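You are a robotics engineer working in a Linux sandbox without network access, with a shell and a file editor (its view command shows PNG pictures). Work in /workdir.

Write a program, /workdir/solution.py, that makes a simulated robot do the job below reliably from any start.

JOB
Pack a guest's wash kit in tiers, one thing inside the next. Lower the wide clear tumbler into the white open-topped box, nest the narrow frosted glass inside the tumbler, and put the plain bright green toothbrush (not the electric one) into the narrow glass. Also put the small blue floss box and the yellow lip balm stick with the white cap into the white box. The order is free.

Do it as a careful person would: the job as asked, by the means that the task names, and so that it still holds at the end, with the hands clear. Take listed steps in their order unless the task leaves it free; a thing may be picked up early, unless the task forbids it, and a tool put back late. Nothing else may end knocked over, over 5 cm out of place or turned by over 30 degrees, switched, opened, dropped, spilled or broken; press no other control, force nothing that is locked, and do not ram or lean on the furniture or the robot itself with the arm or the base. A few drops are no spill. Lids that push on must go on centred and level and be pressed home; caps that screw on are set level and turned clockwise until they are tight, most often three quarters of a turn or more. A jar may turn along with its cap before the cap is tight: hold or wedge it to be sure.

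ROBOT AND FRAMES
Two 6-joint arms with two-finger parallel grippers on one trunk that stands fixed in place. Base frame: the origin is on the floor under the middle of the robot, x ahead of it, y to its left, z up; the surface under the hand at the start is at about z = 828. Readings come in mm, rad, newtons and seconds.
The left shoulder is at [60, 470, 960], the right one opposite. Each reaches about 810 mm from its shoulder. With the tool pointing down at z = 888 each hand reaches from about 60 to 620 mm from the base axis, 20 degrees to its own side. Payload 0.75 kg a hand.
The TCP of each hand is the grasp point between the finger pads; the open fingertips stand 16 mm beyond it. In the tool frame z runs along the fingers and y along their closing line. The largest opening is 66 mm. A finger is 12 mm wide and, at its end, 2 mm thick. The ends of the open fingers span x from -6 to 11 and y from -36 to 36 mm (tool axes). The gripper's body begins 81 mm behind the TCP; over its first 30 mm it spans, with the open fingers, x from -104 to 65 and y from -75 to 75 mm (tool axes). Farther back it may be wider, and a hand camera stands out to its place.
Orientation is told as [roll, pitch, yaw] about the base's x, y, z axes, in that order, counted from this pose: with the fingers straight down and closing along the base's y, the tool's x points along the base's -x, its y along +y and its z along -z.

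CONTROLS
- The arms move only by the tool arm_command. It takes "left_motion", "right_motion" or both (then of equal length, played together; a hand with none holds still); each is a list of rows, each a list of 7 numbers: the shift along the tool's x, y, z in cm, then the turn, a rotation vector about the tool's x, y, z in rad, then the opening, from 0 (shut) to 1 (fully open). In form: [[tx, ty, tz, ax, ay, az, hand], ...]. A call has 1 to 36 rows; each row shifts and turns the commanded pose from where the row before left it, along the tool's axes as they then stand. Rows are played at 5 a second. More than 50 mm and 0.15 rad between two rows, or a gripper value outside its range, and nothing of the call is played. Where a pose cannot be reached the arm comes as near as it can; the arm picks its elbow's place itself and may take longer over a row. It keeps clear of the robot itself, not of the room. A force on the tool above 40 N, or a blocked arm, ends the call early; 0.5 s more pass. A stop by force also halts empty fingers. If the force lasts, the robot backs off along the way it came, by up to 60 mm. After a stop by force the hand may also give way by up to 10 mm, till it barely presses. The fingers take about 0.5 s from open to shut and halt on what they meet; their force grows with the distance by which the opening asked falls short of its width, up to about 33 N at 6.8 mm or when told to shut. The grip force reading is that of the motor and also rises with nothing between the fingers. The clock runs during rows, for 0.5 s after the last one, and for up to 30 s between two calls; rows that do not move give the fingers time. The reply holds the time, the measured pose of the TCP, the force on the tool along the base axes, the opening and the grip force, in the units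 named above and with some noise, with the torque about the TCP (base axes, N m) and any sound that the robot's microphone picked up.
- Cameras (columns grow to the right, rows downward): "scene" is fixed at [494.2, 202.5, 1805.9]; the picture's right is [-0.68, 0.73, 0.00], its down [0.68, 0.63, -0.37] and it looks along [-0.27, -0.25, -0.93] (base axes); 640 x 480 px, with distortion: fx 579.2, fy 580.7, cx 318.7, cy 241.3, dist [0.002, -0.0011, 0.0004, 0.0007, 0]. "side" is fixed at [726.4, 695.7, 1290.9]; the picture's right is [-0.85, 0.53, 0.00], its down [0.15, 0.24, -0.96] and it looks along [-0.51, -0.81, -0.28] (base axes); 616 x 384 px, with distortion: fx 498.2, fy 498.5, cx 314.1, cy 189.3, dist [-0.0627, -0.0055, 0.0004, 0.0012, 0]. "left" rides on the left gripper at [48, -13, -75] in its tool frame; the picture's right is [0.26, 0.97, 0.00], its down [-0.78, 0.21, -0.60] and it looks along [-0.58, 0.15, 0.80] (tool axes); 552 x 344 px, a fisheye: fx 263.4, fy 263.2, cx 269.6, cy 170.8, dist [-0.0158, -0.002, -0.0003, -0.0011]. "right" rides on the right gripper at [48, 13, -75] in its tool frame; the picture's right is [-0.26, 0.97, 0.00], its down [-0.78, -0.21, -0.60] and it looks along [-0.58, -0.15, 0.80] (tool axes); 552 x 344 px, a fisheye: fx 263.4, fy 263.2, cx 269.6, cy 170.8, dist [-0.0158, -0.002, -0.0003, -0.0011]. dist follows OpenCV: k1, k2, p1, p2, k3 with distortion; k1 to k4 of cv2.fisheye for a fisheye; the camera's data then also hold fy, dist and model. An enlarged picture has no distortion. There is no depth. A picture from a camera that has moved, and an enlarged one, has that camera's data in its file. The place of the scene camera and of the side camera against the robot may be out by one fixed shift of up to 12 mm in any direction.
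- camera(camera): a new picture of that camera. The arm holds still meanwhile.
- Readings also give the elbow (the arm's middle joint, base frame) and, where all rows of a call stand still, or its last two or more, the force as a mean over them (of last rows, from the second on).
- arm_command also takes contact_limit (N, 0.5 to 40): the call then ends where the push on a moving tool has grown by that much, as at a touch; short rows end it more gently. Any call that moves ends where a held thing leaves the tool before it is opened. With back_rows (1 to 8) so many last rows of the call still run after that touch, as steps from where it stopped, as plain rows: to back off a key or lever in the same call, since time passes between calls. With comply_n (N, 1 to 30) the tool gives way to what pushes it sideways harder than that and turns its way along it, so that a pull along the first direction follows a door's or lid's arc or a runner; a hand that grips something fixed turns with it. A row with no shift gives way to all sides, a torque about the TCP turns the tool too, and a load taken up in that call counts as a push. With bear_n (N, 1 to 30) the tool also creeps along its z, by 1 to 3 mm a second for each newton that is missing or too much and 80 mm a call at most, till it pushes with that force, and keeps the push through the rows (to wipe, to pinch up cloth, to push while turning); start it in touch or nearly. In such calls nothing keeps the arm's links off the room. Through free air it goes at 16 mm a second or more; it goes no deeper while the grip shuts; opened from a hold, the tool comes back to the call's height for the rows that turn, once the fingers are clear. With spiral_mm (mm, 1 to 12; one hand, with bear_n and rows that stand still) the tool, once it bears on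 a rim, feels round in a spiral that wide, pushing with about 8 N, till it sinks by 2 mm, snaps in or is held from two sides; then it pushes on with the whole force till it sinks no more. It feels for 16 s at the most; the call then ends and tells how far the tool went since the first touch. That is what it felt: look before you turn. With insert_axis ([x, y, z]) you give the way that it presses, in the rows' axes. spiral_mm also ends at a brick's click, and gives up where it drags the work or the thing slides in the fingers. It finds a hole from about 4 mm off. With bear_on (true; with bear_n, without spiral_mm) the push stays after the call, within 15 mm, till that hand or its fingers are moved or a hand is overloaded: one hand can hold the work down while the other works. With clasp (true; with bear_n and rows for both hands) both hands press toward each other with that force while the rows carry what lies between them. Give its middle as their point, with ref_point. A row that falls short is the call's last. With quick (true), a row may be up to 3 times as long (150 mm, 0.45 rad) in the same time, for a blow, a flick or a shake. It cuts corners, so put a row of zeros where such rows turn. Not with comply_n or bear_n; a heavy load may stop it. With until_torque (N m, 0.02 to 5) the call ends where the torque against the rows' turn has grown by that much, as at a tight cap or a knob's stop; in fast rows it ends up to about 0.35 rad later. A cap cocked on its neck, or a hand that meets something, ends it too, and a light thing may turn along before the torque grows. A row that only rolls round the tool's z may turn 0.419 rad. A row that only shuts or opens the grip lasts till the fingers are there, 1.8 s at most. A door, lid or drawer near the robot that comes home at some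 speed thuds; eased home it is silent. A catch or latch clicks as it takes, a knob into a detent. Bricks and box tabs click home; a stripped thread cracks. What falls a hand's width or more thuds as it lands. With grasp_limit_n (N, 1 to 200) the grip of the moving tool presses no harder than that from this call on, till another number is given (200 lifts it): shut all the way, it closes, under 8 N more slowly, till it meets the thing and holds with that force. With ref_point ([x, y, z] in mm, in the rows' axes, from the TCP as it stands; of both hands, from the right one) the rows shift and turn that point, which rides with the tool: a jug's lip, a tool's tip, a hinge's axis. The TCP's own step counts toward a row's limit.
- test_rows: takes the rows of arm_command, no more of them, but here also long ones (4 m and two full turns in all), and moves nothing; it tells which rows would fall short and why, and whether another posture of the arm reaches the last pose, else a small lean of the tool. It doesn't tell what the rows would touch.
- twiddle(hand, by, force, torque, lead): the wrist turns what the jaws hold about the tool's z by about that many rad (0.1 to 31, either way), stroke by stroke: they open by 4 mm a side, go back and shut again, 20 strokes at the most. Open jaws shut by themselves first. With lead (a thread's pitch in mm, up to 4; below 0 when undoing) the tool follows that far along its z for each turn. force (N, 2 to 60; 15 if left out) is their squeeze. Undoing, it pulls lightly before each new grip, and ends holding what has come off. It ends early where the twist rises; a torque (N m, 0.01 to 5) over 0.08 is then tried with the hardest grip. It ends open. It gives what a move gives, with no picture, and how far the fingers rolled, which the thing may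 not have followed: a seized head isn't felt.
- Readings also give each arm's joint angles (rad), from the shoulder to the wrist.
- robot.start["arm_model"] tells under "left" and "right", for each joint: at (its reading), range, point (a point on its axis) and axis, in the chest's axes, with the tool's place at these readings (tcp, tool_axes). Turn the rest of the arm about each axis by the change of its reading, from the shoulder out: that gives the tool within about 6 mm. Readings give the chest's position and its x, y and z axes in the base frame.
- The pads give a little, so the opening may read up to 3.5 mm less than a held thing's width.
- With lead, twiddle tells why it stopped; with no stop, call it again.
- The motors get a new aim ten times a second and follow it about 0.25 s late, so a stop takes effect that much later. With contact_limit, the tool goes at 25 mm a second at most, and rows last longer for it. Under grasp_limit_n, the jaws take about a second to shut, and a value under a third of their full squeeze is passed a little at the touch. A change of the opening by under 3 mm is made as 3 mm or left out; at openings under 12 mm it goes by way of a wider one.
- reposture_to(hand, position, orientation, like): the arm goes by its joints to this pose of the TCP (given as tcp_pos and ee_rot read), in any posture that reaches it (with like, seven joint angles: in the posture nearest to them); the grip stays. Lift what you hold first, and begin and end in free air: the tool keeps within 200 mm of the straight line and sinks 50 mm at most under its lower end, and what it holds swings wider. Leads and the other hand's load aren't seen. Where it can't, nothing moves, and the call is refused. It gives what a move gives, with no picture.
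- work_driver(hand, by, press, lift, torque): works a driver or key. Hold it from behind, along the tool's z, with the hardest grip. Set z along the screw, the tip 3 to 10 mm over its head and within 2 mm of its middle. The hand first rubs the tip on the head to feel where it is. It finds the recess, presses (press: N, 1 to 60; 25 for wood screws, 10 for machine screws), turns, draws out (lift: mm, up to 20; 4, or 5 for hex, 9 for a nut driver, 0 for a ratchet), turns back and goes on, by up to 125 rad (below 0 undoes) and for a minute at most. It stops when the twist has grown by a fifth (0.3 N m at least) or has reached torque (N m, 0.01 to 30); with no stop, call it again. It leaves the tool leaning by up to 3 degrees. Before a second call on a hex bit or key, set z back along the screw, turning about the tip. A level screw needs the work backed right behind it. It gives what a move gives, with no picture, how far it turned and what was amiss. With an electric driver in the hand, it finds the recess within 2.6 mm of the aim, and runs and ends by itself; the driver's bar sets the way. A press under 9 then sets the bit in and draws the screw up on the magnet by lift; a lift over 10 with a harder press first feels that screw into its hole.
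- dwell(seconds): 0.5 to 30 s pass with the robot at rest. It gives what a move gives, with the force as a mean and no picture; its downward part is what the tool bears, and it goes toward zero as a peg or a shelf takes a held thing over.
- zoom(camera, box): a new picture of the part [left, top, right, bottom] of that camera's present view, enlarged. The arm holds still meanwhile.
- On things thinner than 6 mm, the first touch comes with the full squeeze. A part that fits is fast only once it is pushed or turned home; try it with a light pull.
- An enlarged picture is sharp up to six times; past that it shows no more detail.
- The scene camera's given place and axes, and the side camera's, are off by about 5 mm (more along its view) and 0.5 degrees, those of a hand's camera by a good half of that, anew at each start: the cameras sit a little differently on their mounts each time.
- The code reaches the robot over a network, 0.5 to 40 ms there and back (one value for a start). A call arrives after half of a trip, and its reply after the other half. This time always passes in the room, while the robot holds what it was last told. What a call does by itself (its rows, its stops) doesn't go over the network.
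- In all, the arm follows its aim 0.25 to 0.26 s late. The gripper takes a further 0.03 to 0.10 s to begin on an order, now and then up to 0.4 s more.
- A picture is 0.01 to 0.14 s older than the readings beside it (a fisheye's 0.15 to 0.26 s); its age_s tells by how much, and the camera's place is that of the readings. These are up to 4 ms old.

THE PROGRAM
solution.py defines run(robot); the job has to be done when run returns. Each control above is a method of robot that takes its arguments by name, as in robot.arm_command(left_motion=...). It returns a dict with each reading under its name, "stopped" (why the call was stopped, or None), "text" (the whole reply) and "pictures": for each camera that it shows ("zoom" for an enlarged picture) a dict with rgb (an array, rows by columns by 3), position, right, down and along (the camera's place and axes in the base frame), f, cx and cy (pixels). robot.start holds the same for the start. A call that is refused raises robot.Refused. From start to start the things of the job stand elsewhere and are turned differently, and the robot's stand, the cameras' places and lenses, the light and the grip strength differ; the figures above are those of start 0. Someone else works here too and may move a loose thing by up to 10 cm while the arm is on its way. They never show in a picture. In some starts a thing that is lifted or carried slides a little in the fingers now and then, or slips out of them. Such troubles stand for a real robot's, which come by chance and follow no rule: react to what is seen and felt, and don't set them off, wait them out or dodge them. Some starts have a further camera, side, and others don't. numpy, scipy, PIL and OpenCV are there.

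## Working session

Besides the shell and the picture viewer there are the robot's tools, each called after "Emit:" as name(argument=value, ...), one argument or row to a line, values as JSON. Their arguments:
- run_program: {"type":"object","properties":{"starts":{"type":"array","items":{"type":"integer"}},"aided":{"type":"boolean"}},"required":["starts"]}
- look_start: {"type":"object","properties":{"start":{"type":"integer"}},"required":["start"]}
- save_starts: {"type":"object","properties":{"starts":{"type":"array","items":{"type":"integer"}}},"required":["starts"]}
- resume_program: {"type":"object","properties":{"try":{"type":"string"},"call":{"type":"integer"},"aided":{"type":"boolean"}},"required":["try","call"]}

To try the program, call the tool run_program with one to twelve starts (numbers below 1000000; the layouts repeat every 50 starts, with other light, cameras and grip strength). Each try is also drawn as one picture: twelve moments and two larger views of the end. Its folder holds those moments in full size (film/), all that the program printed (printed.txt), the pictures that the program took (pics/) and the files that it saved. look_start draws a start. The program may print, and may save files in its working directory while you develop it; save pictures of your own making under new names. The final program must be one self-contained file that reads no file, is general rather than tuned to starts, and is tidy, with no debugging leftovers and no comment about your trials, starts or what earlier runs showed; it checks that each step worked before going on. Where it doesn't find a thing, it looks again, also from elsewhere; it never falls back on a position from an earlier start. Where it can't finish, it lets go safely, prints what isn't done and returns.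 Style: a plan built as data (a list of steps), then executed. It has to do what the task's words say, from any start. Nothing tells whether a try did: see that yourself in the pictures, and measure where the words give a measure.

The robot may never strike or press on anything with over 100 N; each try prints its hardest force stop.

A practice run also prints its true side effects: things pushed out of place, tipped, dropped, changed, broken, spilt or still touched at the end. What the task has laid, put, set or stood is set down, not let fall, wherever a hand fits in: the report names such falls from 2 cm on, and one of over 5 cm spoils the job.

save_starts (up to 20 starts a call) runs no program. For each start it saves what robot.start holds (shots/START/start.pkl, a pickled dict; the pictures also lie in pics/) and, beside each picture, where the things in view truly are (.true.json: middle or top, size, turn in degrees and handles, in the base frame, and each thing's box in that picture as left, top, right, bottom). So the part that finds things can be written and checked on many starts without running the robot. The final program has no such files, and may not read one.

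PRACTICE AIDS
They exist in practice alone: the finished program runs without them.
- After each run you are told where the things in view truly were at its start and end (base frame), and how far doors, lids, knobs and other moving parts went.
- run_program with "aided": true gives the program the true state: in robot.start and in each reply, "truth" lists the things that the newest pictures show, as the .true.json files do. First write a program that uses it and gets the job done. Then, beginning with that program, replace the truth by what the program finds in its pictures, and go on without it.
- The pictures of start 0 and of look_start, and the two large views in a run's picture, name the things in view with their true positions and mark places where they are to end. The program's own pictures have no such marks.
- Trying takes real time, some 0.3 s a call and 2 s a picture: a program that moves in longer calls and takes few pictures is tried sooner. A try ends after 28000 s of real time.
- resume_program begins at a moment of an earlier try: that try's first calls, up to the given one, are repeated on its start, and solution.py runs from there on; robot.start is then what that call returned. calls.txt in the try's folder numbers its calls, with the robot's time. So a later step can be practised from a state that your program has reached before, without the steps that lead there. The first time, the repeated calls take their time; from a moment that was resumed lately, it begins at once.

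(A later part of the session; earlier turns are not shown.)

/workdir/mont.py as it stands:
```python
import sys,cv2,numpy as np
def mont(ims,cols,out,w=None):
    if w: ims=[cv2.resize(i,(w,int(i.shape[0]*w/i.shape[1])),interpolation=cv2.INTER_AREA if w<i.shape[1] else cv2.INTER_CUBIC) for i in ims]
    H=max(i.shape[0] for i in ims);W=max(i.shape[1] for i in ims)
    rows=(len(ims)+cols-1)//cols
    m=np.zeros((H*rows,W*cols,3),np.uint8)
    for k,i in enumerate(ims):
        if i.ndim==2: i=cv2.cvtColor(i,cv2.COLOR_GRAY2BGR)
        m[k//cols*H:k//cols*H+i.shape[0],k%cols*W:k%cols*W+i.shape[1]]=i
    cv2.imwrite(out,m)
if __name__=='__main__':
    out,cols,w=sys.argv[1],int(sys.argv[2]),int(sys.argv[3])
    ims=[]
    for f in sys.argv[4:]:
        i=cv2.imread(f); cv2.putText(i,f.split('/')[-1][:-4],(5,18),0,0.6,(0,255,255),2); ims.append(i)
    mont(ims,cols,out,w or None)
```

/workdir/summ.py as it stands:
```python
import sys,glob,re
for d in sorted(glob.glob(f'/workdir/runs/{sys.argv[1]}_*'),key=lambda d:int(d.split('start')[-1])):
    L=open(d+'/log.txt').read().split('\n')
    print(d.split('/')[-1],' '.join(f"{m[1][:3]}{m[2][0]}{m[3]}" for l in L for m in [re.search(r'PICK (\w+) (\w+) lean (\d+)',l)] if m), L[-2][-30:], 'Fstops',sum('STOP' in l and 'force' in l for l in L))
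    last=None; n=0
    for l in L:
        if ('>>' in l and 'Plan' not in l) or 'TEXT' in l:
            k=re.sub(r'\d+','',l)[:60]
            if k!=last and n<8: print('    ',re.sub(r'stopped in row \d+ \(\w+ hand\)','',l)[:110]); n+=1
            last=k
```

Emit:
run_program(
  starts=[6,17,24,25,26,27,28,29,30,31,32,33],
  aided=true,
)

```text
start 6: the program ran to its end; ended at 709 s after 465 calls; force stops 0; side effects: brush glass tipped; picture: runs/016_start6/film.png
truly, at the start (base frame, mm): rinsing cup middle [445.0, 155.0, 874.0], turned 76.0 degrees; brush box middle [613.0, -21.0, 890.0], turned 78.0 degrees; toothbrush glass middle [500.0, -253.0, 881.0], turned 10.0 degrees; toothbrush middle [384.0, -120.0, 833.0], turned -90.0 degrees; floss box middle [367.0, 129.0, 853.0], turned -78.0 degrees; lip balm middle [430.0, -210.0, 856.0], turned -90.0 degrees; lip balm cap middle [430.0, -210.0, 881.0], turned -90.0 degrees
truly, at the end (base frame, mm): rinsing cup middle [588.0, -24.0, 878.0], turned 167.0 degrees; brush box middle [597.0, 1.0, 890.0], turned 78.0 degrees; toothbrush glass middle [416.0, 47.0, 851.0], turned 19.0 degrees; toothbrush middle [384.0, -120.0, 833.0], turned -90.0 degrees; floss box middle [583.0, 47.0, 857.0], turned -101.0 degrees; lip balm middle [604.0, 48.0, 860.0], turned 106.0 degrees
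truly, parts that move: ultraviolet box start button slides from 0 (shut) to 3 (open) mm: -0 at the start, -0 to -0 on the way, -0 at the end; soap dispenser pump slides from 0 (shut) to 14 (open) mm: -0 at the start, -0 to -0 on the way, -0 at the end; ultraviolet box lid turns from 0 (shut) to 100 (open) degrees: -0 at the start, -0 to -0 on the way, -0 at the end; battery tester test button slides from 0 (shut) to 3 (open) mm: -0 at the start, -0 to -0 on the way, -0 at the end; battery charger power switch turns from 0 (shut) to 12 (open) degrees: -0 at the start, -0 to -0 on the way, -0 at the end
[367] Trouble: the right arm stopped in row 10 (right hand): the held thing left the tool; the commanded pose is now the measured one
[393] Trouble: not found: narrow glass
[465] Not done: put the narrow glass into the tumbler; put the toothbrush into the narrow glass

start 17: the program ran to its end; ended at 718 s after 508 calls; force stops 0; side effects: none; picture: runs/016_start17/film.png
truly, at the start (base frame, mm): rinsing cup middle [412.0, 152.0, 874.0], turned -158.0 degrees; brush box middle [494.0, -11.0, 890.0], turned 177.0 degrees; toothbrush glass middle [414.0, -204.0, 881.0], turned -43.0 degrees; toothbrush middle [284.0, -20.0, 833.0], turned -90.0 degrees; floss box middle [318.0, 72.0, 853.0], turned -35.0 degrees; lip balm middle [330.0, -110.0, 856.0], turned -90.0 degrees; lip balm cap middle [330.0, -110.0, 881.0], turned -90.0 degrees; cleaning sponge middle [550.0, 240.0, 843.0]; soap dispenser pump middle [638.0, 270.0, 988.0], slid to -0.0 (shut 0.0, open 14.0)
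truly, at the end (base frame, mm): rinsing cup middle [513.0, -12.0, 878.0], turned 62.0 degrees; brush box middle [488.0, -12.0, 890.0], turned 178.0 degrees; toothbrush glass middle [517.0, -14.0, 897.0], turned 179.0 degrees; toothbrush middle [510.0, -26.0, 944.0], turned 157.0 degrees; floss box middle [446.0, 12.0, 857.0], turned -3.0 degrees; lip balm middle [439.0, -8.0, 860.0], turned -59.0 degrees; ultraviolet box start button middle [513.0, 390.0, 861.0], slid to -0.0 (shut 0.0, open 3.0); ultraviolet box lid middle [584.0, 470.0, 885.0], turned to -0.0 degrees (shut 0.0, open 100.0); ultraviolet box middle [566.0, 470.0, 853.0], turned -90.0 degrees; basin tap lever middle [675.0, -575.0, 1027.0], turned to -0.0 degrees (shut 0.0, open 26.0); soap dispenser pump middle [638.0, 270.0, 988.0], slid to -0.0 (shut 0.0, open 14.0)
truly, parts that move: soap dispenser pump slides from 0 (shut) to 14 (open) mm: -0 at the start, -0 to -0 on the way, -0 at the end; ultraviolet box start button slides from 0 (shut) to 3 (open) mm: -0 at the start, -0 to -0 on the way, -0 at the end; ultraviolet box lid turns from 0 (shut) to 100 (open) degrees: -0 at the start, -0 to -0 on the way, -0 at the end; basin tap lever turns from 0 (shut) to 26 (open) degrees: -0 at the start, -0 to -0 on the way, -0 at the end; battery tester test button slides from 0 (shut) to 3 (open) mm: -0 at the start, -0 to -0 on the way, -0 at the end; battery charger power switch turns from 0 (shut) to 12 (open) degrees: -0 at the start, -0 to -0 on the way, -0 at the end
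[90] Trouble: the white box did not go all the way down
[95] Trouble: the white box did not go all the way down
[100] Trouble: the white box did not go all the way down
[105] Trouble: the white box did not go all the way down
[110] Trouble: the white box did not go all the way down
[115] Trouble: the white box did not go all the way down
[120] Trouble: the white box did not go all the way down
[508] The wash kit is packed.

start 24: the program ran to its end; ended at 631 s after 428 calls; force stops 0; side effects: none; picture: runs/016_start24/film.png
truly, at the start (base frame, mm): rinsing cup middle [564.0, 181.0, 874.0], turned -83.0 degrees; brush box middle [580.0, 4.0, 890.0], turned -56.0 degrees; toothbrush glass middle [573.0, -204.0, 881.0], turned 93.0 degrees; toothbrush middle [384.0, -70.0, 833.0], turned -90.0 degrees; floss box middle [409.0, 263.0, 853.0], turned 88.0 degrees; lip balm middle [430.0, -160.0, 856.0], turned -90.0 degrees; lip balm cap middle [430.0, -160.0, 881.0], turned -90.0 degrees
truly, at the end (base frame, mm): rinsing cup middle [594.0, -19.0, 878.0], turned -81.0 degrees; brush box middle [579.0, 6.0, 890.0], turned -57.0 degrees; toothbrush glass middle [594.0, -19.0, 897.0], turned 52.0 degrees; toothbrush middle [591.0, -1.0, 945.0], turned 102.0 degrees; floss box middle [538.0, 28.0, 857.0], turned 123.0 degrees; lip balm middle [550.0, 42.0, 860.0], turned -165.0 degrees; ultraviolet box start button middle [613.0, 340.0, 861.0], slid to -0.0 (shut 0.0, open 3.0)
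truly, parts that move: ultraviolet box start button slides from 0 (shut) to 3 (open) mm: -0 at the start, -0 to -0 on the way, -0 at the end; soap dispenser pump slides from 0 (shut) to 14 (open) mm: -0 at the start, -0 to -0 on the way, -0 at the end; ultraviolet box lid turns from 0 (shut) to 100 (open) degrees: -0 at the start, -0 to -0 on the way, -0 at the end; top vanity drawer slides from 0 (shut) to 350 (open) mm: 0 at the start, 0 to 0 on the way, 0 at the end; battery charger power switch turns from 0 (shut) to 12 (open) degrees: -0 at the start, -0 to -0 on the way, -0 at the end; top right bench drawer slides from 0 (shut) to 380 (open) mm: 0 at the start, 0 to 0 on the way, 0 at the end; middle vanity drawer slides from 0 (shut) to 350 (open) mm: 0 at the start, 0 to 0 on the way, 0 at the end; basin tap lever turns from 0 (shut) to 26 (open) degrees: -0 at the start, -0 to -0 on the way, -0 at the end
[428] The wash kit is packed.

start 25: the program ran to its end; ended at 720 s after 468 calls; force stops 0; side effects: none; picture: runs/016_start25/film.png
truly, at the start (base frame, mm): rinsing cup middle [416.0, 203.0, 874.0], turned 31.0 degrees; brush box middle [545.0, -73.0, 890.0], turned -67.0 degrees; toothbrush glass middle [452.0, -224.0, 881.0], turned 103.0 degrees; toothbrush middle [284.0, -70.0, 833.0], turned -90.0 degrees; floss box middle [278.0, 30.0, 853.0], turned 86.0 degrees; lip balm middle [330.0, -160.0, 856.0], turned -90.0 degrees; lip balm cap middle [330.0, -160.0, 881.0], turned -90.0 degrees; soap dispenser pump middle [638.0, 220.0, 988.0], slid to -0.0 (shut 0.0, open 14.0); cleaning sponge middle [550.0, 190.0, 843.0]; ultraviolet box start button middle [513.0, 340.0, 861.0], slid to -0.0 (shut 0.0, open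 3.0)
truly, at the end (base frame, mm): rinsing cup middle [578.0, -50.0, 878.0], turned -159.0 degrees; brush box middle [587.0, -70.0, 890.0], turned -68.0 degrees; toothbrush glass middle [580.0, -51.0, 897.0], turned -21.0 degrees; toothbrush middle [574.0, -46.0, 946.0], turned 115.0 degrees; floss box middle [584.0, -117.0, 857.0], turned 112.0 degrees; lip balm middle [610.0, -121.0, 860.0], turned -8.0 degrees; ultraviolet box start button middle [513.0, 340.0, 861.0], slid to -0.0 (shut 0.0, open 3.0); ultraviolet box lid middle [584.0, 420.0, 885.0], turned to -0.0 degrees (shut 0.0, open 100.0); ultraviolet box middle [566.0, 420.0, 853.0], turned -90.0 degrees; basin tap lever middle [675.0, -625.0, 1027.0], turned to -0.0 degrees (shut 0.0, open 26.0)
truly, parts that move: soap dispenser pump slides from 0 (shut) to 14 (open) mm: -0 at the start, -0 to -0 on the way, -0 at the end; ultraviolet box start button slides from 0 (shut) to 3 (open) mm: -0 at the start, -0 to -0 on the way, -0 at the end; ultraviolet box lid turns from 0 (shut) to 100 (open) degrees: -0 at the start, -0 to -0 on the way, -0 at the end; basin tap lever turns from 0 (shut) to 26 (open) degrees: -0 at the start, -0 to -0 on the way, -0 at the end; battery tester test button slides from 0 (shut) to 3 (open) mm: -0 at the start, -0 to -0 on the way, -0 at the end
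[116] Trouble: the white box is not where it was
[468] The wash kit is packed.

start 26: the program ran to its end; ended at 810 s after 564 calls; force stops 0; side effects: none; picture: runs/016_start26/film.png
truly, at the start (base frame, mm): rinsing cup middle [379.0, 242.0, 874.0], turned 115.0 degrees; brush box middle [521.0, -25.0, 890.0], turned 70.0 degrees; toothbrush glass middle [502.0, -228.0, 881.0], turned -125.0 degrees; toothbrush middle [334.0, -70.0, 833.0], turned -90.0 degrees; floss box middle [374.0, 69.0, 853.0], turned -79.0 degrees; lip balm middle [380.0, -160.0, 856.0], turned -90.0 degrees; lip balm cap middle [380.0, -160.0, 881.0], turned -90.0 degrees; cleaning sponge middle [600.0, 190.0, 843.0]
truly, at the end (base frame, mm): rinsing cup middle [534.0, 24.0, 878.0], turned -62.0 degrees; brush box middle [515.0, 5.0, 890.0], turned 51.0 degrees; toothbrush glass middle [534.0, 27.0, 897.0], turned 15.0 degrees; toothbrush middle [531.0, 32.0, 946.0], turned 157.0 degrees; floss box middle [504.0, -42.0, 857.0], turned 51.0 degrees; lip balm middle [485.0, -32.0, 860.0], turned -152.0 degrees; ultraviolet box lid middle [634.0, 420.0, 885.0], turned to -0.0 degrees (shut 0.0, open 100.0); ultraviolet box middle [616.0, 420.0, 853.0], turned -90.0 degrees
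truly, parts that move: ultraviolet box start button slides from 0 (shut) to 3 (open) mm: -0 at the start, -0 to -0 on the way, -0 at the end; ultraviolet box lid turns from 0 (shut) to 100 (open) degrees: -0 at the start, -0 to -0 on the way, -0 at the end; soap dispenser pump slides from 0 (shut) to 14 (open) mm: -0 at the start, -0 to -0 on the way, -0 at the end; battery charger power switch turns from 0 (shut) to 12 (open) degrees: -0 at the start, -0 to -0 on the way, -0 at the end; battery tester test button slides from 0 (shut) to 3 (open) mm: -0 at the start, -0 to -0 on the way, -0 at the end; electric toothbrush power button slides from 0 (shut) to 3 (open) mm: -0 at the start, -0 to -0 on the way, -0 at the end; basin tap lever turns from 0 (shut) to 26 (open) degrees: -0 at the start, -0 to -0 on the way, -0 at the end; top vanity drawer slides from 0 (shut) to 350 (open) mm: 0 at the start, 0 to 0 on the way, 0 at the end
[196] Trouble: the left arm stopped in row 8 (left hand): the held thing left the tool; the commanded pose is now the measured one
[564] The wash kit is packed.

start 27: the program ran to its end; ended at 784 s after 535 calls; force stops 0; side effects: none; picture: runs/016_start27/film.png
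truly, at the start (base frame, mm): rinsing cup middle [405.0, 181.0, 874.0], turned 24.0 degrees; brush box middle [563.0, -4.0, 890.0], turned 124.0 degrees; toothbrush glass middle [570.0, -152.0, 881.0], turned -8.0 degrees; toothbrush middle [334.0, -120.0, 833.0], turned -90.0 degrees; floss box middle [298.0, 196.0, 853.0], turned 85.0 degrees; lip balm middle [380.0, -210.0, 856.0], turned -90.0 degrees; lip balm cap middle [380.0, -210.0, 881.0], turned -90.0 degrees; cleaning sponge middle [600.0, 140.0, 843.0]; ultraviolet box start button middle [563.0, 290.0, 861.0], slid to -0.0 (shut 0.0, open 3.0); soap dispenser pump middle [688.0, 170.0, 988.0], slid to -0.0 (shut 0.0, open 14.0)
truly, at the end (base frame, mm): rinsing cup middle [577.0, -21.0, 878.0], turned 59.0 degrees; brush box middle [561.0, -2.0, 890.0], turned 125.0 degrees; toothbrush glass middle [576.0, -20.0, 897.0], turned 59.0 degrees; toothbrush middle [565.0, -28.0, 944.0], turned -69.0 degrees; floss box middle [556.0, 48.0, 857.0], turned 127.0 degrees; lip balm middle [534.0, 45.0, 860.0], turned 11.0 degrees; ultraviolet box start button middle [563.0, 290.0, 861.0], slid to -0.0 (shut 0.0, open 3.0); rechargeable battery middle [580.0, 650.0, 853.0], turned -80.0 degrees; ultraviolet box lid middle [634.0, 370.0, 885.0], turned to -0.0 degrees (shut 0.0, open 100.0); ultraviolet box middle [616.0, 370.0, 853.0], turned -90.0 degrees
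truly, parts that move: ultraviolet box start button slides from 0 (shut) to 3 (open) mm: -0 at the start, -0 to -0 on the way, -0 at the end; soap dispenser pump slides from 0 (shut) to 14 (open) mm: -0 at the start, -0 to -0 on the way, -0 at the end; ultraviolet box lid turns from 0 (shut) to 100 (open) degrees: -0 at the start, -0 to -0 on the way, -0 at the end; battery tester test button slides from 0 (shut) to 3 (open) mm: -0 at the start, -0 to -0 on the way, -0 at the end; electric toothbrush power button slides from 0 (shut) to 3 (open) mm: -0 at the start, -0 to -0 on the way, -0 at the end; battery charger power switch turns from 0 (shut) to 12 (open) degrees: -0 at the start, -0 to -0 on the way, -0 at the end; middle vanity drawer slides from 0 (shut) to 350 (open) mm: 0 at the start, 0 to 0 on the way, 0 at the end; top vanity drawer slides from 0 (shut) to 350 (open) mm: 0 at the start, 0 to 0 on the way, 0 at the end
[97] Trouble: the white box did not go all the way down
[102] Trouble: the white box did not go all the way down
[107] Trouble: the white box did not go all the way down
[112] Trouble: the white box did not go all the way down
[117] Trouble: the white box did not go all the way down
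[367] Trouble: the left arm stopped in row 6 (left hand): the held thing left the tool; the commanded pose is now the measured one
[472] Trouble: the right arm stopped in row 12 (right hand): the held thing left the tool; the commanded pose is now the measured one
[535] The wash kit is packed.

start 28: the program ran to its end; ended at 622 s after 448 calls; force stops 0; side effects: brush box was pushed out of place; picture: runs/016_start28/film.png
truly, at the start (base frame, mm): rinsing cup middle [407.0, 195.0, 874.0], turned -106.0 degrees; brush box middle [571.0, 58.0, 890.0], turned 13.0 degrees; toothbrush glass middle [593.0, -146.0, 881.0], turned -123.0 degrees; toothbrush middle [334.0, -70.0, 833.0], turned -90.0 degrees; floss box middle [413.0, 91.0, 853.0], turned -134.0 degrees; lip balm middle [380.0, -160.0, 856.0], turned -90.0 degrees; lip balm cap middle [380.0, -160.0, 881.0], turned -90.0 degrees
truly, at the end (base frame, mm): rinsing cup middle [538.0, 58.0, 878.0], turned 92.0 degrees; brush box middle [512.0, 59.0, 890.0], turned 4.0 degrees; toothbrush glass middle [540.0, 58.0, 897.0], turned -3.0 degrees; toothbrush middle [334.0, -70.0, 833.0], turned -90.0 degrees; floss box middle [464.0, 82.0, 857.0], turned -176.0 degrees; lip balm middle [452.0, 53.0, 860.0], turned -156.0 degrees; ultraviolet box start button middle [563.0, 340.0, 861.0], slid to -0.0 (shut 0.0, open 3.0); ultraviolet box lid middle [634.0, 420.0, 885.0], turned to -0.0 degrees (shut 0.0, open 100.0); ultraviolet box middle [616.0, 420.0, 853.0], turned -90.0 degrees; battery tester test button middle [596.0, 616.0, 851.0], slid to -0.0 (shut 0.0, open 3.0)
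truly, parts that move: ultraviolet box start button slides from 0 (shut) to 3 (open) mm: -0 at the start, -0 to -0 on the way, -0 at the end; ultraviolet box lid turns from 0 (shut) to 100 (open) degrees: -0 at the start, -0 to -0 on the way, -0 at the end; battery tester test button slides from 0 (shut) to 3 (open) mm: -0 at the start, -0 to -0 on the way, -0 at the end; soap dispenser pump slides from 0 (shut) to 14 (open) mm: -0 at the start, -0 to -0 on the way, -0 at the end; battery charger power switch turns from 0 (shut) to 12 (open) degrees: -0 at the start, -0 to -0 on the way, -0 at the end
[371] Trouble: the white box did not go all the way down
[376] Trouble: the white box did not go all the way down
[381] Trouble: the white box did not go all the way down
[386] Trouble: the white box did not go all the way down
[391] Trouble: the white box did not go all the way down
[396] Trouble: the white box did not go all the way down
[401] Trouble: the white box did not go all the way down
[406] Trouble: the white box did not go all the way down
[411] Trouble: the white box did not go all the way down
[416] Trouble: the white box did not go all the way down
[421] Trouble: the white box did not go all the way down
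[426] Trouble: the white box did not go all the way down
[431] Trouble: the white box did not go all the way down
[436] Trouble: the white box did not go all the way down
[448] Not done: put the toothbrush into the narrow glass; put the white box back

start 29: the program ran to its end; ended at 678 s after 458 calls; force stops 0; side effects: none; picture: runs/016_start29/film.png
truly, at the start (base frame, mm): rinsing cup middle [404.0, 38.0, 874.0], turned -168.0 degrees; brush box middle [589.0, -18.0, 890.0], turned -74.0 degrees; toothbrush glass middle [430.0, -123.0, 881.0], turned 177.0 degrees; toothbrush middle [334.0, -70.0, 833.0], turned -90.0 degrees; floss box middle [325.0, 150.0, 853.0], turned -105.0 degrees; lip balm middle [380.0, -160.0, 856.0], turned -90.0 degrees; lip balm cap middle [380.0, -160.0, 881.0], turned -90.0 degrees; cleaning sponge middle [600.0, 190.0, 843.0]
truly, at the end (base frame, mm): rinsing cup middle [572.0, -4.0, 878.0], turned -172.0 degrees; brush box middle [581.0, -31.0, 890.0], turned -75.0 degrees; toothbrush glass middle [571.0, -4.0, 897.0], turned -153.0 degrees; toothbrush middle [556.0, 6.0, 944.0], turned 145.0 degrees; floss box middle [615.0, -68.0, 857.0], turned -74.0 degrees; lip balm middle [594.0, -87.0, 860.0], turned -137.0 degrees; ultraviolet box start button middle [563.0, 340.0, 861.0], slid to -0.0 (shut 0.0, open 3.0); ultraviolet box lid middle [634.0, 420.0, 885.0], turned to -0.0 degrees (shut 0.0, open 100.0); ultraviolet box middle [616.0, 420.0, 853.0], turned -90.0 degrees
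truly, parts that move: ultraviolet box start button slides from 0 (shut) to 3 (open) mm: -0 at the start, -0 to -0 on the way, -0 at the end; ultraviolet box lid turns from 0 (shut) to 100 (open) degrees: -0 at the start, -0 to -0 on the way, -0 at the end; soap dispenser pump slides from 0 (shut) to 14 (open) mm: -0 at the start, -0 to -0 on the way, -0 at the end; battery tester test button slides from 0 (shut) to 3 (open) mm: -0 at the start, -0 to -0 on the way, -0 at the end; basin tap lever turns from 0 (shut) to 26 (open) degrees: -0 at the start, -0 to -0 on the way, -0 at the end; top vanity drawer slides from 0 (shut) to 350 (open) mm: 0 at the start, 0 to 0 on the way, 0 at the end; middle vanity drawer slides from 0 (shut) to 350 (open) mm: 0 at the start, 0 to 0 on the way, 0 at the end
[36] Trouble: the tumbler is not where it was
[458] The wash kit is packed.

start 30: the program ran to its end; ended at 562 s after 399 calls; force stops 0; side effects: none; picture: runs/016_start30/film.png
truly, at the start (base frame, mm): rinsing cup middle [278.0, 223.0, 874.0], turned 90.0 degrees; brush box middle [479.0, -41.0, 890.0], turned -51.0 degrees; toothbrush glass middle [491.0, -261.0, 881.0], turned -80.0 degrees; toothbrush middle [284.0, -70.0, 833.0], turned -90.0 degrees; floss box middle [290.0, 83.0, 853.0], turned -65.0 degrees; lip balm middle [330.0, -160.0, 856.0], turned -90.0 degrees; lip balm cap middle [330.0, -160.0, 881.0], turned -90.0 degrees; soap dispenser pump middle [638.0, 220.0, 988.0], slid to -0.0 (shut 0.0, open 14.0); cleaning sponge middle [550.0, 190.0, 843.0]; ultraviolet box start button middle [513.0, 340.0, 861.0], slid to -0.0 (shut 0.0, open 3.0)
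truly, at the end (base frame, mm): rinsing cup middle [489.0, -51.0, 878.0], turned -49.0 degrees; brush box middle [468.0, -32.0, 890.0], turned -51.0 degrees; toothbrush glass middle [485.0, -51.0, 897.0], turned -4.0 degrees; toothbrush middle [481.0, -65.0, 944.0], turned -175.0 degrees; floss box middle [459.0, 13.0, 857.0], turned -50.0 degrees; lip balm middle [444.0, 1.0, 860.0], turned 22.0 degrees; ultraviolet box start button middle [513.0, 340.0, 861.0], slid to -0.0 (shut 0.0, open 3.0); ultraviolet box lid middle [584.0, 420.0, 885.0], turned to -0.0 degrees (shut 0.0, open 100.0); ultraviolet box middle [566.0, 420.0, 853.0], turned -90.0 degrees; battery tester test button middle [546.0, 616.0, 851.0], slid to -0.0 (shut 0.0, open 3.0); basin tap lever middle [675.0, -625.0, 1027.0], turned to -0.0 degrees (shut 0.0, open 26.0); rechargeable battery middle [530.0, 700.0, 853.0], turned -80.0 degrees; battery tester middle [580.0, 620.0, 848.0], turned -84.0 degrees
truly, parts that move: soap dispenser pump slides from 0 (shut) to 14 (open) mm: -0 at the start, -0 to -0 on the way, -0 at the end; ultraviolet box start button slides from 0 (shut) to 3 (open) mm: -0 at the start, -0 to -0 on the way, -0 at the end; ultraviolet box lid turns from 0 (shut) to 100 (open) degrees: -0 at the start, -0 to -0 on the way, -0 at the end; battery tester test button slides from 0 (shut) to 3 (open) mm: -0 at the start, -0 to -0 on the way, -0 at the end; basin tap lever turns from 0 (shut) to 26 (open) degrees: -0 at the start, -0 to -0 on the way, -0 at the end; battery charger power switch turns from 0 (shut) to 12 (open) degrees: -0 at the start, -0 to -0 on the way, -0 at the end; top vanity drawer slides from 0 (shut) to 350 (open) mm: 0 at the start, 0 to 0 on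 the way, 0 at the end; middle vanity drawer slides from 0 (shut) to 350 (open) mm: 0 at the start, 0 to 0 on the way, 0 at the end
[399] The wash kit is packed.

start 31: the program ran to its end; ended at 882 s after 624 calls; force stops 0; side effects: none; picture: runs/016_start31/film.png
truly, at the start (base frame, mm): rinsing cup middle [388.0, 143.0, 874.0], turned 80.0 degrees; brush box middle [611.0, -132.0, 890.0], turned 38.0 degrees; toothbrush glass middle [534.0, -276.0, 881.0], turned -44.0 degrees; toothbrush middle [384.0, -70.0, 833.0], turned -90.0 degrees; floss box middle [448.0, 60.0, 853.0], turned -172.0 degrees; lip balm middle [430.0, -160.0, 856.0], turned -90.0 degrees; lip balm cap middle [430.0, -160.0, 881.0], turned -90.0 degrees
truly, at the end (base frame, mm): rinsing cup middle [632.0, -116.0, 878.0], turned 120.0 degrees; brush box middle [610.0, -135.0, 890.0], turned 38.0 degrees; toothbrush glass middle [636.0, -114.0, 897.0], turned 116.0 degrees; toothbrush middle [625.0, -122.0, 944.0], turned 139.0 degrees; floss box middle [563.0, -141.0, 857.0], turned 38.0 degrees; lip balm middle [568.0, -160.0, 860.0], turned 17.0 degrees; ultraviolet box start button middle [613.0, 340.0, 861.0], slid to -0.0 (shut 0.0, open 3.0)
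truly, parts that move: ultraviolet box start button slides from 0 (shut) to 3 (open) mm: -0 at the start, -0 to -0 on the way, -0 at the end; soap dispenser pump slides from 0 (shut) to 14 (open) mm: -0 at the start, -0 to -0 on the way, -0 at the end; ultraviolet box lid turns from 0 (shut) to 100 (open) degrees: -0 at the start, -0 to -0 on the way, -0 at the end; basin tap lever turns from 0 (shut) to 26 (open) degrees: -0 at the start, -0 to -0 on the way, -0 at the end; middle vanity drawer slides from 0 (shut) to 350 (open) mm: 0 at the start, 0 to 0 on the way, 0 at the end; top vanity drawer slides from 0 (shut) to 350 (open) mm: 0 at the start, 0 to 0 on the way, 0 at the end
[495] Trouble: the fingers met something above the toothbrush
[514] Trouble: the fingers met something above the toothbrush
[532] Trouble: the fingers met something above the toothbrush
[554] Trouble: the fingers met something above the toothbrush
[576] Trouble: the fingers met something above the toothbrush
[595] Trouble: the fingers met something above the toothbrush
[614] Trouble: the fingers met something above the toothbrush
[624] Not done: put the toothbrush into the narrow glass

start 32: the program ran to its end; ended at 651 s after 478 calls; force stops 0; side effects: none; picture: runs/016_start32/film.png
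truly, at the start (base frame, mm): rinsing cup middle [447.0, 153.0, 874.0], turned -156.0 degrees; brush box middle [441.0, -24.0, 890.0], turned 4.0 degrees; toothbrush glass middle [474.0, -345.0, 881.0], turned -126.0 degrees; toothbrush middle [334.0, -120.0, 833.0], turned -90.0 degrees; floss box middle [343.0, 110.0, 853.0], turned 164.0 degrees; lip balm middle [380.0, -210.0, 856.0], turned -90.0 degrees; lip balm cap middle [380.0, -210.0, 881.0], turned -90.0 degrees; ultraviolet box lid middle [634.0, 370.0, 885.0], turned to -0.0 degrees (shut 0.0, open 100.0); battery tester test button middle [596.0, 566.0, 851.0], slid to -0.0 (shut 0.0, open 3.0); ultraviolet box start button middle [563.0, 290.0, 861.0], slid to -0.0 (shut 0.0, open 3.0); ultraviolet box middle [616.0, 370.0, 853.0], turned -90.0 degrees; rechargeable battery middle [580.0, 650.0, 853.0], turned -80.0 degrees; battery tester middle [630.0, 570.0, 848.0], turned -84.0 degrees; rechargeable battery middle [600.0, 685.0, 853.0], turned -80.0 degrees; soap dispenser pump middle [688.0, 170.0, 988.0], slid to -0.0 (shut 0.0, open 14.0)
truly, at the end (base frame, mm): rinsing cup middle [470.0, -23.0, 878.0], turned -98.0 degrees; brush box middle [443.0, -25.0, 890.0], turned 4.0 degrees; toothbrush glass middle [472.0, -24.0, 897.0], turned 42.0 degrees; toothbrush middle [455.0, -19.0, 944.0], turned 163.0 degrees; floss box middle [402.0, -48.0, 857.0], turned -180.0 degrees; lip balm middle [393.0, -27.0, 860.0], turned -131.0 degrees; ultraviolet box start button middle [563.0, 290.0, 861.0], slid to -0.0 (shut 0.0, open 3.0); ultraviolet box lid middle [634.0, 370.0, 885.0], turned to -0.0 degrees (shut 0.0, open 100.0); rechargeable battery middle [580.0, 650.0, 853.0], turned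 -80.0 degrees; ultraviolet box middle [616.0, 370.0, 853.0], turned -90.0 degrees
truly, parts that move: ultraviolet box lid turns from 0 (shut) to 100 (open) degrees: -0 at the start, -0 to -0 on the way, -0 at the end; battery tester test button slides from 0 (shut) to 3 (open) mm: -0 at the start, -0 to -0 on the way, -0 at the end; ultraviolet box start button slides from 0 (shut) to 3 (open) mm: -0 at the start, -0 to -0 on the way, -0 at the end; soap dispenser pump slides from 0 (shut) to 14 (open) mm: -0 at the start, -0 to -0 on the way, -0 at the end; top vanity drawer slides from 0 (shut) to 350 (open) mm: 0 at the start, 0 to 0 on the way, 0 at the end; top right bench drawer slides from 0 (shut) to 380 (open) mm: 0 at the start, 0 to 0 on the way, 0 at the end; basin tap lever turns from 0 (shut) to 26 (open) degrees: -0 at the start, -0 to -0 on the way, -0 at the end
[478] The wash kit is packed.

start 33: the program ran to its end; ended at 709 s after 470 calls; force stops 0; side effects: green toothbrush on the floor; picture: runs/016_start33/film.png
truly, at the start (base frame, mm): rinsing cup middle [474.0, 104.0, 874.0], turned -74.0 degrees; brush box middle [532.0, -73.0, 890.0], turned -67.0 degrees; toothbrush glass middle [504.0, -316.0, 881.0], turned 69.0 degrees; toothbrush middle [334.0, -120.0, 833.0], turned -90.0 degrees; floss box middle [371.0, 188.0, 853.0], turned 1.0 degrees; lip balm middle [380.0, -210.0, 856.0], turned -90.0 degrees; lip balm cap middle [380.0, -210.0, 881.0], turned -90.0 degrees
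truly, at the end (base frame, mm): rinsing cup middle [548.0, -93.0, 878.0], turned -161.0 degrees; brush box middle [532.0, -71.0, 890.0], turned -58.0 degrees; toothbrush glass middle [549.0, -94.0, 897.0], turned -34.0 degrees; toothbrush middle [261.0, -106.0, 36.0], turned -133.0 degrees; floss box middle [527.0, -23.0, 857.0], turned 122.0 degrees; lip balm middle [513.0, -35.0, 860.0], turned -99.0 degrees; ultraviolet box start button middle [563.0, 290.0, 861.0], slid to -0.0 (shut 0.0, open 3.0); rechargeable battery middle [580.0, 650.0, 853.0], turned -80.0 degrees; ultraviolet box lid middle [634.0, 370.0, 885.0], turned to -0.0 degrees (shut 0.0, open 100.0); ultraviolet box middle [616.0, 370.0, 853.0], turned -90.0 degrees
truly, parts that move: battery tester test button slides from 0 (shut) to 3 (open) mm: -0 at the start, -0 to -0 on the way, -0 at the end; ultraviolet box start button slides from 0 (shut) to 3 (open) mm: -0 at the start, -0 to -0 on the way, -0 at the end; ultraviolet box lid turns from 0 (shut) to 100 (open) degrees: -0 at the start, -0 to -0 on the way, -0 at the end; soap dispenser pump slides from 0 (shut) to 14 (open) mm: -0 at the start, -0 to -0 on the way, -0 at the end; top vanity drawer slides from 0 (shut) to 350 (open) mm: 0 at the start, 0 to 0 on the way, 0 at the end; top right bench drawer slides from 0 (shut) to 380 (open) mm: 0 at the start, 0 to 0 on the way, 0 at the end
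[80] Trouble: the right arm stopped in row 14 (right hand): the held thing left the tool; the commanded pose is now the measured one
[102] Trouble: not found: toothbrush
[470] Not done: put the toothbrush into the narrow glass
```

```bash
cd /workdir && python3 summ.py 016 | cut -c1-170 | grep -v "did not go all\|fingers met"; awk -F'[][ ]' '$2>=70 && $2<=128' runs/016_start17/log.txt | cut -c1-190 | grep -v "^$" | head -50
```

```text
016_start6 boxr50 tuml0 flol10 boxl30 tuml0 flol0 balr50 ball10 glar30 boxl40 465 706s] END real 2067 cpu 98 Fstops 0
     [367 545s] >> Trouble: the right arm : the held thing left the tool; the commanded pose is now the measured on
     [393 608s] >> Trouble: not found: narrow glass
     [465 706s] >> Not done: put the narrow glass into the tumbler; put the toothbrush into the narrow glass
016_start17 tuml0 boxl40 tuml0 flol0 balr30 ball10 glar30 glal10 boxl40 brur70 08 717s] END real 2152 cpu 110 Fstops 0
     [126 204s] TEXT left hand out of reach, approached as far as the arm can: row 1 (row 1: the arm can't take tha
     [508 717s] >> The wash kit is packed.
016_start24 boxl50 tuml10 flol0 balr40 ball10 glar30 glal30 boxl50 brur70 428 630s] END real 1748 cpu 71 Fstops 0
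     [428 630s] >> The wash kit is packed.
016_start25 glar0 balr10 boxr30 boxr40 tuml0 flol0 ball20 glar20 glal20 boxr40 brur70 68 719s] END real 2256 cpu 148 Fstops 0
     [116 207s] >> Trouble: the white box is not where it was
     [468 719s] >> The wash kit is packed.
016_start26 boxr50 tuml0 flol30 boxl10 tuml0 tuml0 flol0 balr40 ball10 glar30 glal20 boxl40 brur70 64 809s] END real 2514 cpu 140 Fstops 0
     [196 288s] >> Trouble: the left arm : the held thing left the tool; the commanded pose is now the measured one
     [564 809s] >> The wash kit is packed.
016_start27 tuml0 boxl50 tuml0 flol0 balr30 ball20 glar30 glal20 glal20 boxl50 brur70 brur70 535 783s] END real 2160 cpu 93 Fstops 0
     [367 538s] >> Trouble: the left arm : the held thing left the tool; the commanded pose is now the measured one
     [472 684s] TEXT heard: thud
     [472 684s] >> Trouble: the right arm : the held thing left the tool; the commanded pose is now the measured on
     [535 783s] >> The wash kit is packed.
016_start28 boxl50 tuml0 flol0 balr30 ball20 glar40 glal20 boxl40 48 622s] END real 2055 cpu 175 Fstops 0
     [448 622s] >> Not done: put the toothbrush into the narrow glass; put the white box back
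016_start29 tuml10 glar30 boxr40 tuml0 tumr10 flor40 flor0 balr20 glar30 boxr40 brur70 58 677s] END real 2412 cpu 307 Fstops 0
     [36 104s] >> Trouble: the tumbler is not where it was
     [458 677s] >> The wash kit is packed.
016_start30 boxl40 tuml0 flol0 balr20 ball10 boxl40 glar40 brur70 399 561s] END real 1590 cpu 55 Fstops 0
     [399 561s] >> The wash kit is packed.
016_start31 glar30 balr10 boxr40 tuml20 tumr20 flol50 flor0 balr10 glar30 boxr40 brur70 brur70 brur60 brur60 brur70 brur60 brur60 brur70 24 882s] END real 2586 cpu 134 Fs
     [624 882s] >> Not done: put the toothbrush into the narrow glass
016_start32 tuml0 flol10 boxl40 tuml0 flol0 balr30 ball20 boxl30 glar40 brur70 478 650s] END real 1889 cpu 91 Fstops 0
     [478 650s] >> The wash kit is packed.
016_start33 balr20 brur90 boxr30 tuml20 tumr20 flol30 flor0 balr10 glar10 boxr40 70 708s] END real 2458 cpu 152 Fstops 0
     [80 163s] TEXT heard: thud, thud, thud
     [80 163s] >> Trouble: the right arm : the held thing left the tool; the commanded pose is now the measured one
     [102 218s] >> Trouble: not found: toothbrush
     [470 708s] >> Not done: put the toothbrush into the narrow glass
[71 152s]   fit l box:0.4/0.78 jump 0.3 
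[72 152s]   fit s box:0.9/0.72 jump 0.2 
[73 154s]   settle [-0.2 -0.1  0.3] 0.3
[74 154s]   fit l box:0.4/0.69 jump 0.3 
[75 154s]   fit s box:0.9/0.70 jump 0.1 
[77 156s]   lower [0.7 0.3 2.1] F [3.4, -5.6, 5.8]
[78 158s]   settle [0.6 0.4 0.4] 0.3
[79 159s]   fingers 0 -> 3.6
[81 160s]   fit l box:0.3/0.28? jump 0.0  held [491.6  -7.5 895.6] tilt 0.8 true [493.0, -8.0, 896.0] 1
[82 160s]   fit s box:0.8/0.78 jump 1.3  held [491.8  -6.6 896.5] tilt 0.8 true [493.0, -8.0, 896.0] 1
[82 160s] PLACE bring the white box within reach
[85 168s]   fit l box:0.2/0.32? jump 0.0  held [428.3 219.1 911.2] tilt 0.3 true [430.0, 216.0, 890.0] 0
[86 168s]   fit s box:0.9/0.50? jump 0.0  held [428.3 219.1 911.2] tilt 0.3 true [430.0, 216.0, 890.0] 0
[86 168s]   fit s box:0.9/0.66 jump 4.6  held [432.1 216.6 912.1] tilt 1.8 true [430.0, 216.0, 890.0] 0
[86 168s]   fit l box:0.2/0.32? jump 0.0  held [428.3 219.1 911.2] tilt 0.3 true [430.0, 216.0, 890.0] 0
[90 174s]   lower [ 4.6  0.3 10.7] F [10.0, 3.5, 25.7]
[90 174s] >> Trouble: the white box did not go all the way down
[91 174s] PLACE bring the white box within reach
[95 178s]   lower [ 2.3  0.1 10.3] F [4.5, 2.6, 23.9]
[95 178s] >> Trouble: the white box did not go all the way down
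[96 178s] PLACE set the white box aside
[100 182s]   lower [ 2.6  0.1 10.2] F [12.8, 3.7, 27.1]
[100 182s] >> Trouble: the white box did not go all the way down
[101 182s] PLACE set the white box aside
[105 186s]   lower [ 1.4 -0.1  9.6] F [4.8, 3.5, 25.4]
[105 186s] >> Trouble: the white box did not go all the way down
[106 186s] PLACE set the white box aside
[110 190s]   lower [ 3.6 -0.1  9.8] F [9.8, 4.8, 26.6]
[110 190s] >> Trouble: the white box did not go all the way down
[111 190s] PLACE set the white box aside
[115 194s]   lower [3.4 0.  9.2] F [12.4, 3.4, 26.3]
[115 194s] >> Trouble: the white box did not go all the way down
[116 194s] PLACE set the white box aside
[120 198s]   lower [ 3.8 -0.1  9.1] F [11.6, 3.6, 26.0]
[120 198s] >> Trouble: the white box did not go all the way down
[121 198s] PLACE set the white box aside
[125 202s]   lower [ 3.1 -0.8  8.7] F [10.7, 3.9, 24.5]
[125 202s] LETGO box [426.2 297.3 844.5]
[126 204s] TEXT left hand out of reach, approached as far as the arm can: row 1 (row 1: the arm can't take that pose from this posture; short by 0.0 mm and 0.052 rad)
[126 204s]   fingers 25 -> 24.8
[128 205s]   fit l box:0.4/0.85 bal:0.5/0.67 bru:0.4/0.72 jump 4.2 
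```

```bash
cd /workdir && awk -F'[][ ]' '$2>=358 && $2<=382' runs/016_start28/log.txt | cut -c1-190;  echo; awk -F'[][ ]' '$2>=462 && $2<=497' runs/016_start31/log.txt | cut -c1-190; echo; awk -F'[][ ]' '$2>=28 && $2<=84' runs/016_start33/log.txt | cut -c1-290 | grep -v "fit s\|settle"
```

```text
[358 526s]   lower [ 1.2 -0.2  0.1] F [2.8, 0.7, 6.7]
[359 527s]   settle [-0.3 -0.8 -0.9] 0.4
[360 528s]   fingers 0 -> 3.3
[362 530s]   fit l box:0.3/0.79 tum:0.6/0.55 jump 2.9  held [403.1 358.1 893.1] tilt 0.9 true [404.0, 356.0, 893.0] 1
[363 530s]   fit s box:0.9/0.96 jump 0.6  held [403.1 358.4 893.6] tilt 1.4 true [405.0, 356.0, 893.0] 1
[363 530s] PLACE put the white box back
[366 539s]   fit l box:0.2/0.05? tum:0.7/0.00? jump 0.0  held [496.8 107.3 913.9] tilt 0.9 true [486.0, 104.0, 890.0] 0
[367 539s]   fit s box:0.8/0.01! jump 0.0  held [496.8 107.3 913.9] tilt 0.9 true [486.0, 104.0, 890.0] 0
[367 539s]   fit s box:0.8/0.99 jump 25.1  held [484.4 105.8 892.2] tilt 0.1 true [486.0, 104.0, 890.0] 0
[371 545s]   lower [ 3.8 -0.8 15.8] F [0.5, -3.0, 18.1]
[371 545s] >> Trouble: the white box did not go all the way down
[372 545s] PLACE put the white box back
[376 550s]   lower [ 2.  -0.3 15.8] F [-2.7, -1.9, 20.0]
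[376 550s] >> Trouble: the white box did not go all the way down
[377 550s] PLACE set the white box aside
[381 554s]   lower [ 1.  -0.4 15.4] F [-5.4, 3.9, 19.5]
[381 554s] >> Trouble: the white box did not go all the way down
[382 554s] PLACE set the white box aside

[464 649s]   lower [0.4 0.5 7.6] F [3.1, 2.2, 6.3]
[464 649s] LETGO brush [ 644.2 -111.8  851.9]
[465 650s]   fingers 66.0 -> 66.0
[467 653s]   fit r box:0.9/0.82 tum:1.0/0.83 gla:1.0/0.18? flo:0.6/0.53? bal:0.9/0.24? bru:1.0/0.87 jump 2.9 
[471 663s]   fit s box:1.0/1.00 jump 0.0 
[472 663s]   fit s tum:1.0/0.75 jump 0.2 
[473 663s]   fit s gla:1.0/0.78 jump 0.1 
[474 663s]   fit s flo:1.0/0.93 jump 0.8 
[475 663s]   fit s bal:1.0/0.43? jump 0.0 
[475 663s]   fit s bal:1.0/0.38? jump 0.0 
[476 663s]   fit s bru:1.0/0.37? jump 0.0 
[476 663s]   fit s bru:1.0/0.58 jump 6.9 
[477 663s] >> Plan: put the toothbrush into the narrow glass
[477 663s] PICK brush right lean 70 cost 5.9 from [661.8 -88.2 858. ] to [ 642.4 -113.9  852. ]
[479 666s]   fingers 35 -> 35.0
[482 675s]   fit r box:0.6/0.53? tum:0.6/0.94 gla:0.9/0.32? bru:1.0/0.19! jump 0.6 
[483 675s]   fit s bru:1.0/0.38? jump 0.0 
[483 675s]   fit s bru:1.0/0.62 jump 6.8 
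[483 675s]   fit r bru:1.0/0.18! jump 0.0 
[483 675s]   fit r bru:1.0/0.56 jump 11.6 
[485 677s]   fit r box:0.5/0.75 tum:0.6/0.74 gla:0.6/0.33? bru:0.7/0.09! jump 0.5 
[486 677s]   fit s bru:0.9/0.51? jump 0.0 
[486 677s]   fit s bru:0.9/0.49? jump 0.0 
[486 677s]   fit r bru:0.7/0.09! jump 0.0 
[486 677s]   fit r bru:0.9/0.13! jump 0.0 
[488 681s]   settle [ 0.1  0.8 -1.1] 0.2
[489 681s]   fit r box:0.5/0.75 tum:0.6/0.74 gla:0.6/0.48? bru:0.7/0.07! jump 0.5 
[490 681s]   fit s bru:0.9/0.48? jump 0.0 
[490 681s]   fit s bru:0.9/0.52? jump 0.0 
[490 681s]   fit r bru:0.7/0.07! jump 0.0 
[490 681s]   fit r bru:0.9/0.11! jump 0.0 
[495 689s]   lower [ 2.2 -0.4 63. ] F [4.3, 3.9, 13.2]
[495 689s] >> Trouble: the fingers met something above the toothbrush

[29 55s]   fit r tum:0.6/0.39? gla:1.0/0.75 flo:0.6/0.76 bal:0.7/0.91 bru:1.0/0.92 jump 1.9 
[30 58s] >> Plan: set the lip balm aside; set the toothbrush aside; bring the white box within reach; move the tumbler to where it is easier to take; put the tumbler into the white box; move the floss box to where it is easier to take; put the floss box into the white box; put the lip balm
[30 58s] PICK balm right lean 20 cost 3.6 from [ 387.  -212.4  828. ] to [400. -40. 828.]
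[33 90s]   fingers 44 -> 44.1
[36 98s]   fit r box:0.8/0.84 tum:0.2/0.00? flo:0.5/0.92 bal:0.7/0.89 bru:1.0/0.82 jump 2.6 
[38 100s]   fit r box:0.6/0.80 flo:0.6/0.70 bal:1.0/0.79 bru:0.6/0.47? jump 0.5 
[40 101s]   fit r box:0.5/0.92 flo:0.6/0.67 bal:1.0/0.77 bru:0.6/0.55 jump 0.5 
[42 104s]   lower [0.2 0.5 0.9] F [2.8, 1.5, 7.1]
[44 108s]   fingers 0 -> 16.4
[46 110s]   fit r box:0.6/0.90 tum:0.3/0.38? bal:0.9/0.74 bru:0.5/0.53? jump 0.8  held [ 387.3 -212.8  895. ] tilt 0.7 true [380.0, -211.0, 890.0] 0
[46 110s] PLACE set the lip balm aside
[48 116s]   fit r box:0.8/0.72 flo:0.4/0.96 bal:1.0/0.77 bru:0.3/1.00 jump 0.8  held [ 407.5 -103.9  898.3] tilt 8.1 true [400.0, -103.0, 894.0] 8
[51 120s]   fit r box:0.8/0.61 flo:1.0/0.93 bal:0.9/0.70 bru:0.2/1.00? jump 0.7  held [400.5 -40.8 903.6] tilt 0.6 true [393.0, -39.0, 899.0] 0
[54 122s]   fit r box:0.7/0.70 flo:1.0/0.94 bal:0.9/0.74 bru:0.3/1.00 jump 0.6  held [400.8 -40.2 896.5] tilt 0.2 true [393.0, -38.0, 892.0] 0
[57 126s]   lower [-0.5  0.7  1.8] F [0.9, 2.8, 6.0]
[61 131s]   lower [1.6 1.5 7.3] F [1.8, 2.4, 10.5]
[61 131s] LETGO balm [402.5 -38.  827.4]
[62 132s]   fingers 44 -> 44.4
[64 134s]   fit r box:0.8/0.80 flo:1.0/0.89 bal:1.0/0.94 bru:0.3/1.00 jump 2.1 
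[64 134s] PICK brush right lean 90 cost 6.1 from [ 431.8 -116.6  833. ] to [472.   20.3 833. ]
[66 139s]   fingers 35 -> 35.0
[69 148s]   fit r flo:0.4/0.85 bru:0.6/0.94 jump 0.8 
[71 149s]   fit r bru:0.6/0.97 jump 0.5 
[73 151s]   fit r bru:0.6/1.00 jump 0.3 
[75 154s]   lower [1.  0.6 1.6] F [1.6, 2.0, 6.5]
[77 157s]   fingers 0 -> 9.1
[79 159s]   fit r bru:0.3/1.00 jump 0.9  held [ 338.7 -117.5  865.4] tilt 88.8 true [333.0, -121.0, 866.0] 90
[79 159s] PLACE set the toothbrush aside
[80 163s] STOP stopped in row 14 (right hand): the held thing left the tool; the commanded pose is now the measured one [289.0, -114.1, 1017.1] w 0.0
[80 163s] TEXT heard: thud, thud, thud
[80 163s] >> Trouble: the right arm stopped in row 14 (right hand): the held thing left the tool; the commanded pose is now the measured one
[81 164s]   fingers 15 -> 15.0
```

```bash
cd /workdir && awk -F'[][ ]' '$2>=346 && $2<=395' runs/016_start6/log.txt | cut -c1-190 | grep -v "settle" | head -30; for s in 26 27; do grep -B6 "STOP.*left the tool" runs/016_start$s/log.txt | grep "PLACE\|STOP\|low until\|PICK" | cut -c1-220; done; ls runs/016_start6/pics | grep png | tail -60 | tr '\n' ' '
```

```text
[346 512s]   fit s bal:0.4/0.57? jump 0.0 
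[346 512s]   fit s bal:0.4/0.57? jump 0.0 
[346 512s]   fit l bal:1.0/0.50? jump 0.0 
[346 512s]   fit l bal:1.0/0.50? jump 0.0 
[349 517s]   fit s bal:0.5/0.65 jump 2.0 
[349 517s] PICK glass right lean 30 cost 1.8 from [ 503.3 -251.4  828. ] to [440.   0. 828.]
[351 519s]   fingers 66.0 -> 65.9
[353 524s]   fit r gla:0.7/0.90 jump 0.4 
[355 525s]   fit r gla:1.0/0.93 jump 0.6 
[357 527s]   fit r gla:1.0/0.98 jump 0.4 
[359 530s]   lower [ 1.4 -0.1 -0.1] F [2.8, 3.4, 4.9]
[362 534s]   fingers 0 -> 48.6
[364 536s]   fit r gla:1.0/0.73 jump 1.3  held [ 501.2 -250.8  913.8] tilt 1.2 true [498.0, -252.0, 913.0] 1
[364 536s] PLACE move the narrow glass to where it is easier to take
[366 542s]   fit r box:0.3/0.96 gla:1.0/0.72 jump 1.3  held [464.7 -61.5 917.8] tilt 3.1 true [462.0, -63.0, 917.0] 4
[367 545s] STOP stopped in row 10 (right hand): the held thing left the tool; the commanded pose is now the measured one [440.6, -5.5, 966.2] w 18.2
[367 545s] >> Trouble: the right arm stopped in row 10 (right hand): the held thing left the tool; the commanded pose is now the measured one
[368 547s]   fingers 56 -> 55.7
[375 555s]   fit s gla:1.0/0.30! jump 0.0 
[377 561s]   fit l box:0.7/0.85 tum:0.5/0.84 flo:0.3/0.62? jump 0.8 
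[379 566s]   fit l bru:0.8/0.96 jump 1.3 
[381 572s]   fit l box:0.4/0.88 tum:0.5/0.83 bru:0.5/0.62 jump 0.8 
[383 579s]   fit l box:0.6/0.76 tum:0.7/0.43? bal:0.3/0.00? bru:1.0/0.87 jump 1.0 
[386 586s]   fit r bru:1.0/0.97 jump 0.5 
[388 591s]   fit r box:0.6/0.92 tum:0.3/0.60? bru:1.0/0.90 jump 0.7 
[390 598s]   fit r box:1.0/0.92 bru:1.0/0.95 jump 0.4 
[392 604s]   fit r bru:0.8/0.98 jump 0.9 
[393 608s] >> Trouble: not found: narrow glass
[195 285s] PLACE put the tumbler into the white box
[195 285s]   low until [480.8 515.5 941.4] of [ 432.9  364.5 1058.6]
[196 288s] STOP stopped in row 8 (left hand): the held thing left the tool; the commanded pose is now the measured one [476.4, 516.3, 1022.2] w 0.0
[367 538s] STOP stopped in row 6 (left hand): the held thing left the tool; the commanded pose is now the measured one [398.2, 20.8, 963.3] w 22.8
[469 677s] PLACE put the toothbrush into the narrow glass
[471 681s]   low until [341.7 -78.8 881.3] of [ 564.4  -24.6 1114.5]
[472 684s] STOP stopped in row 12 (right hand): the held thing left the tool; the commanded pose is now the measured one [338.8, -76.5, 1035.5] w 0.0
385_right.png 387_right.png 394_right.png 396_right.png 402_scene.png 403_zoom.png 404_zoom.png 405_zoom.png 406_zoom.png 408_left.png 410_left.png 412_left.png 414_left.png 418_right.png 420_right.png 422_right.png 424_right.png 426_scene.png 427_zoom.png 428_zoom.png 429_zoom.png 430_zoom.png 432_left.png 434_left.png 436_left.png 438_left.png 441_right.png 444_right.png 446_right.png 448_right.png 450_scene.png 453_left.png 454_zoom.png 456_left.png 457_zoom.png 459_left.png 460_zoom.png 466_left.png 467_zoom.png 470_left.png 471_zoom.png 473_scene.png 480_left.png 481_zoom.png 483_scene.png 484_zoom.png 485_zoom.png 486_zoom.png 487_zoom.png 488_zoom.png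 489_scene.png 490_zoom.png 491_zoom.png 492_scene.png 493_zoom.png 494_zoom.png 495_zoom.png 496_zoom.png 497_zoom.png 498_zoom.png 
```

```bash
cd /workdir/runs/016_start6/pics && python3 ../../../mont.py ../../../v/a.png 3 520 402_scene.png 403_zoom.png 404_zoom.png 408_left.png 410_left.png 412_left.png 418_right.png 420_right.png 422_right.png
```

```text
(no output)
```

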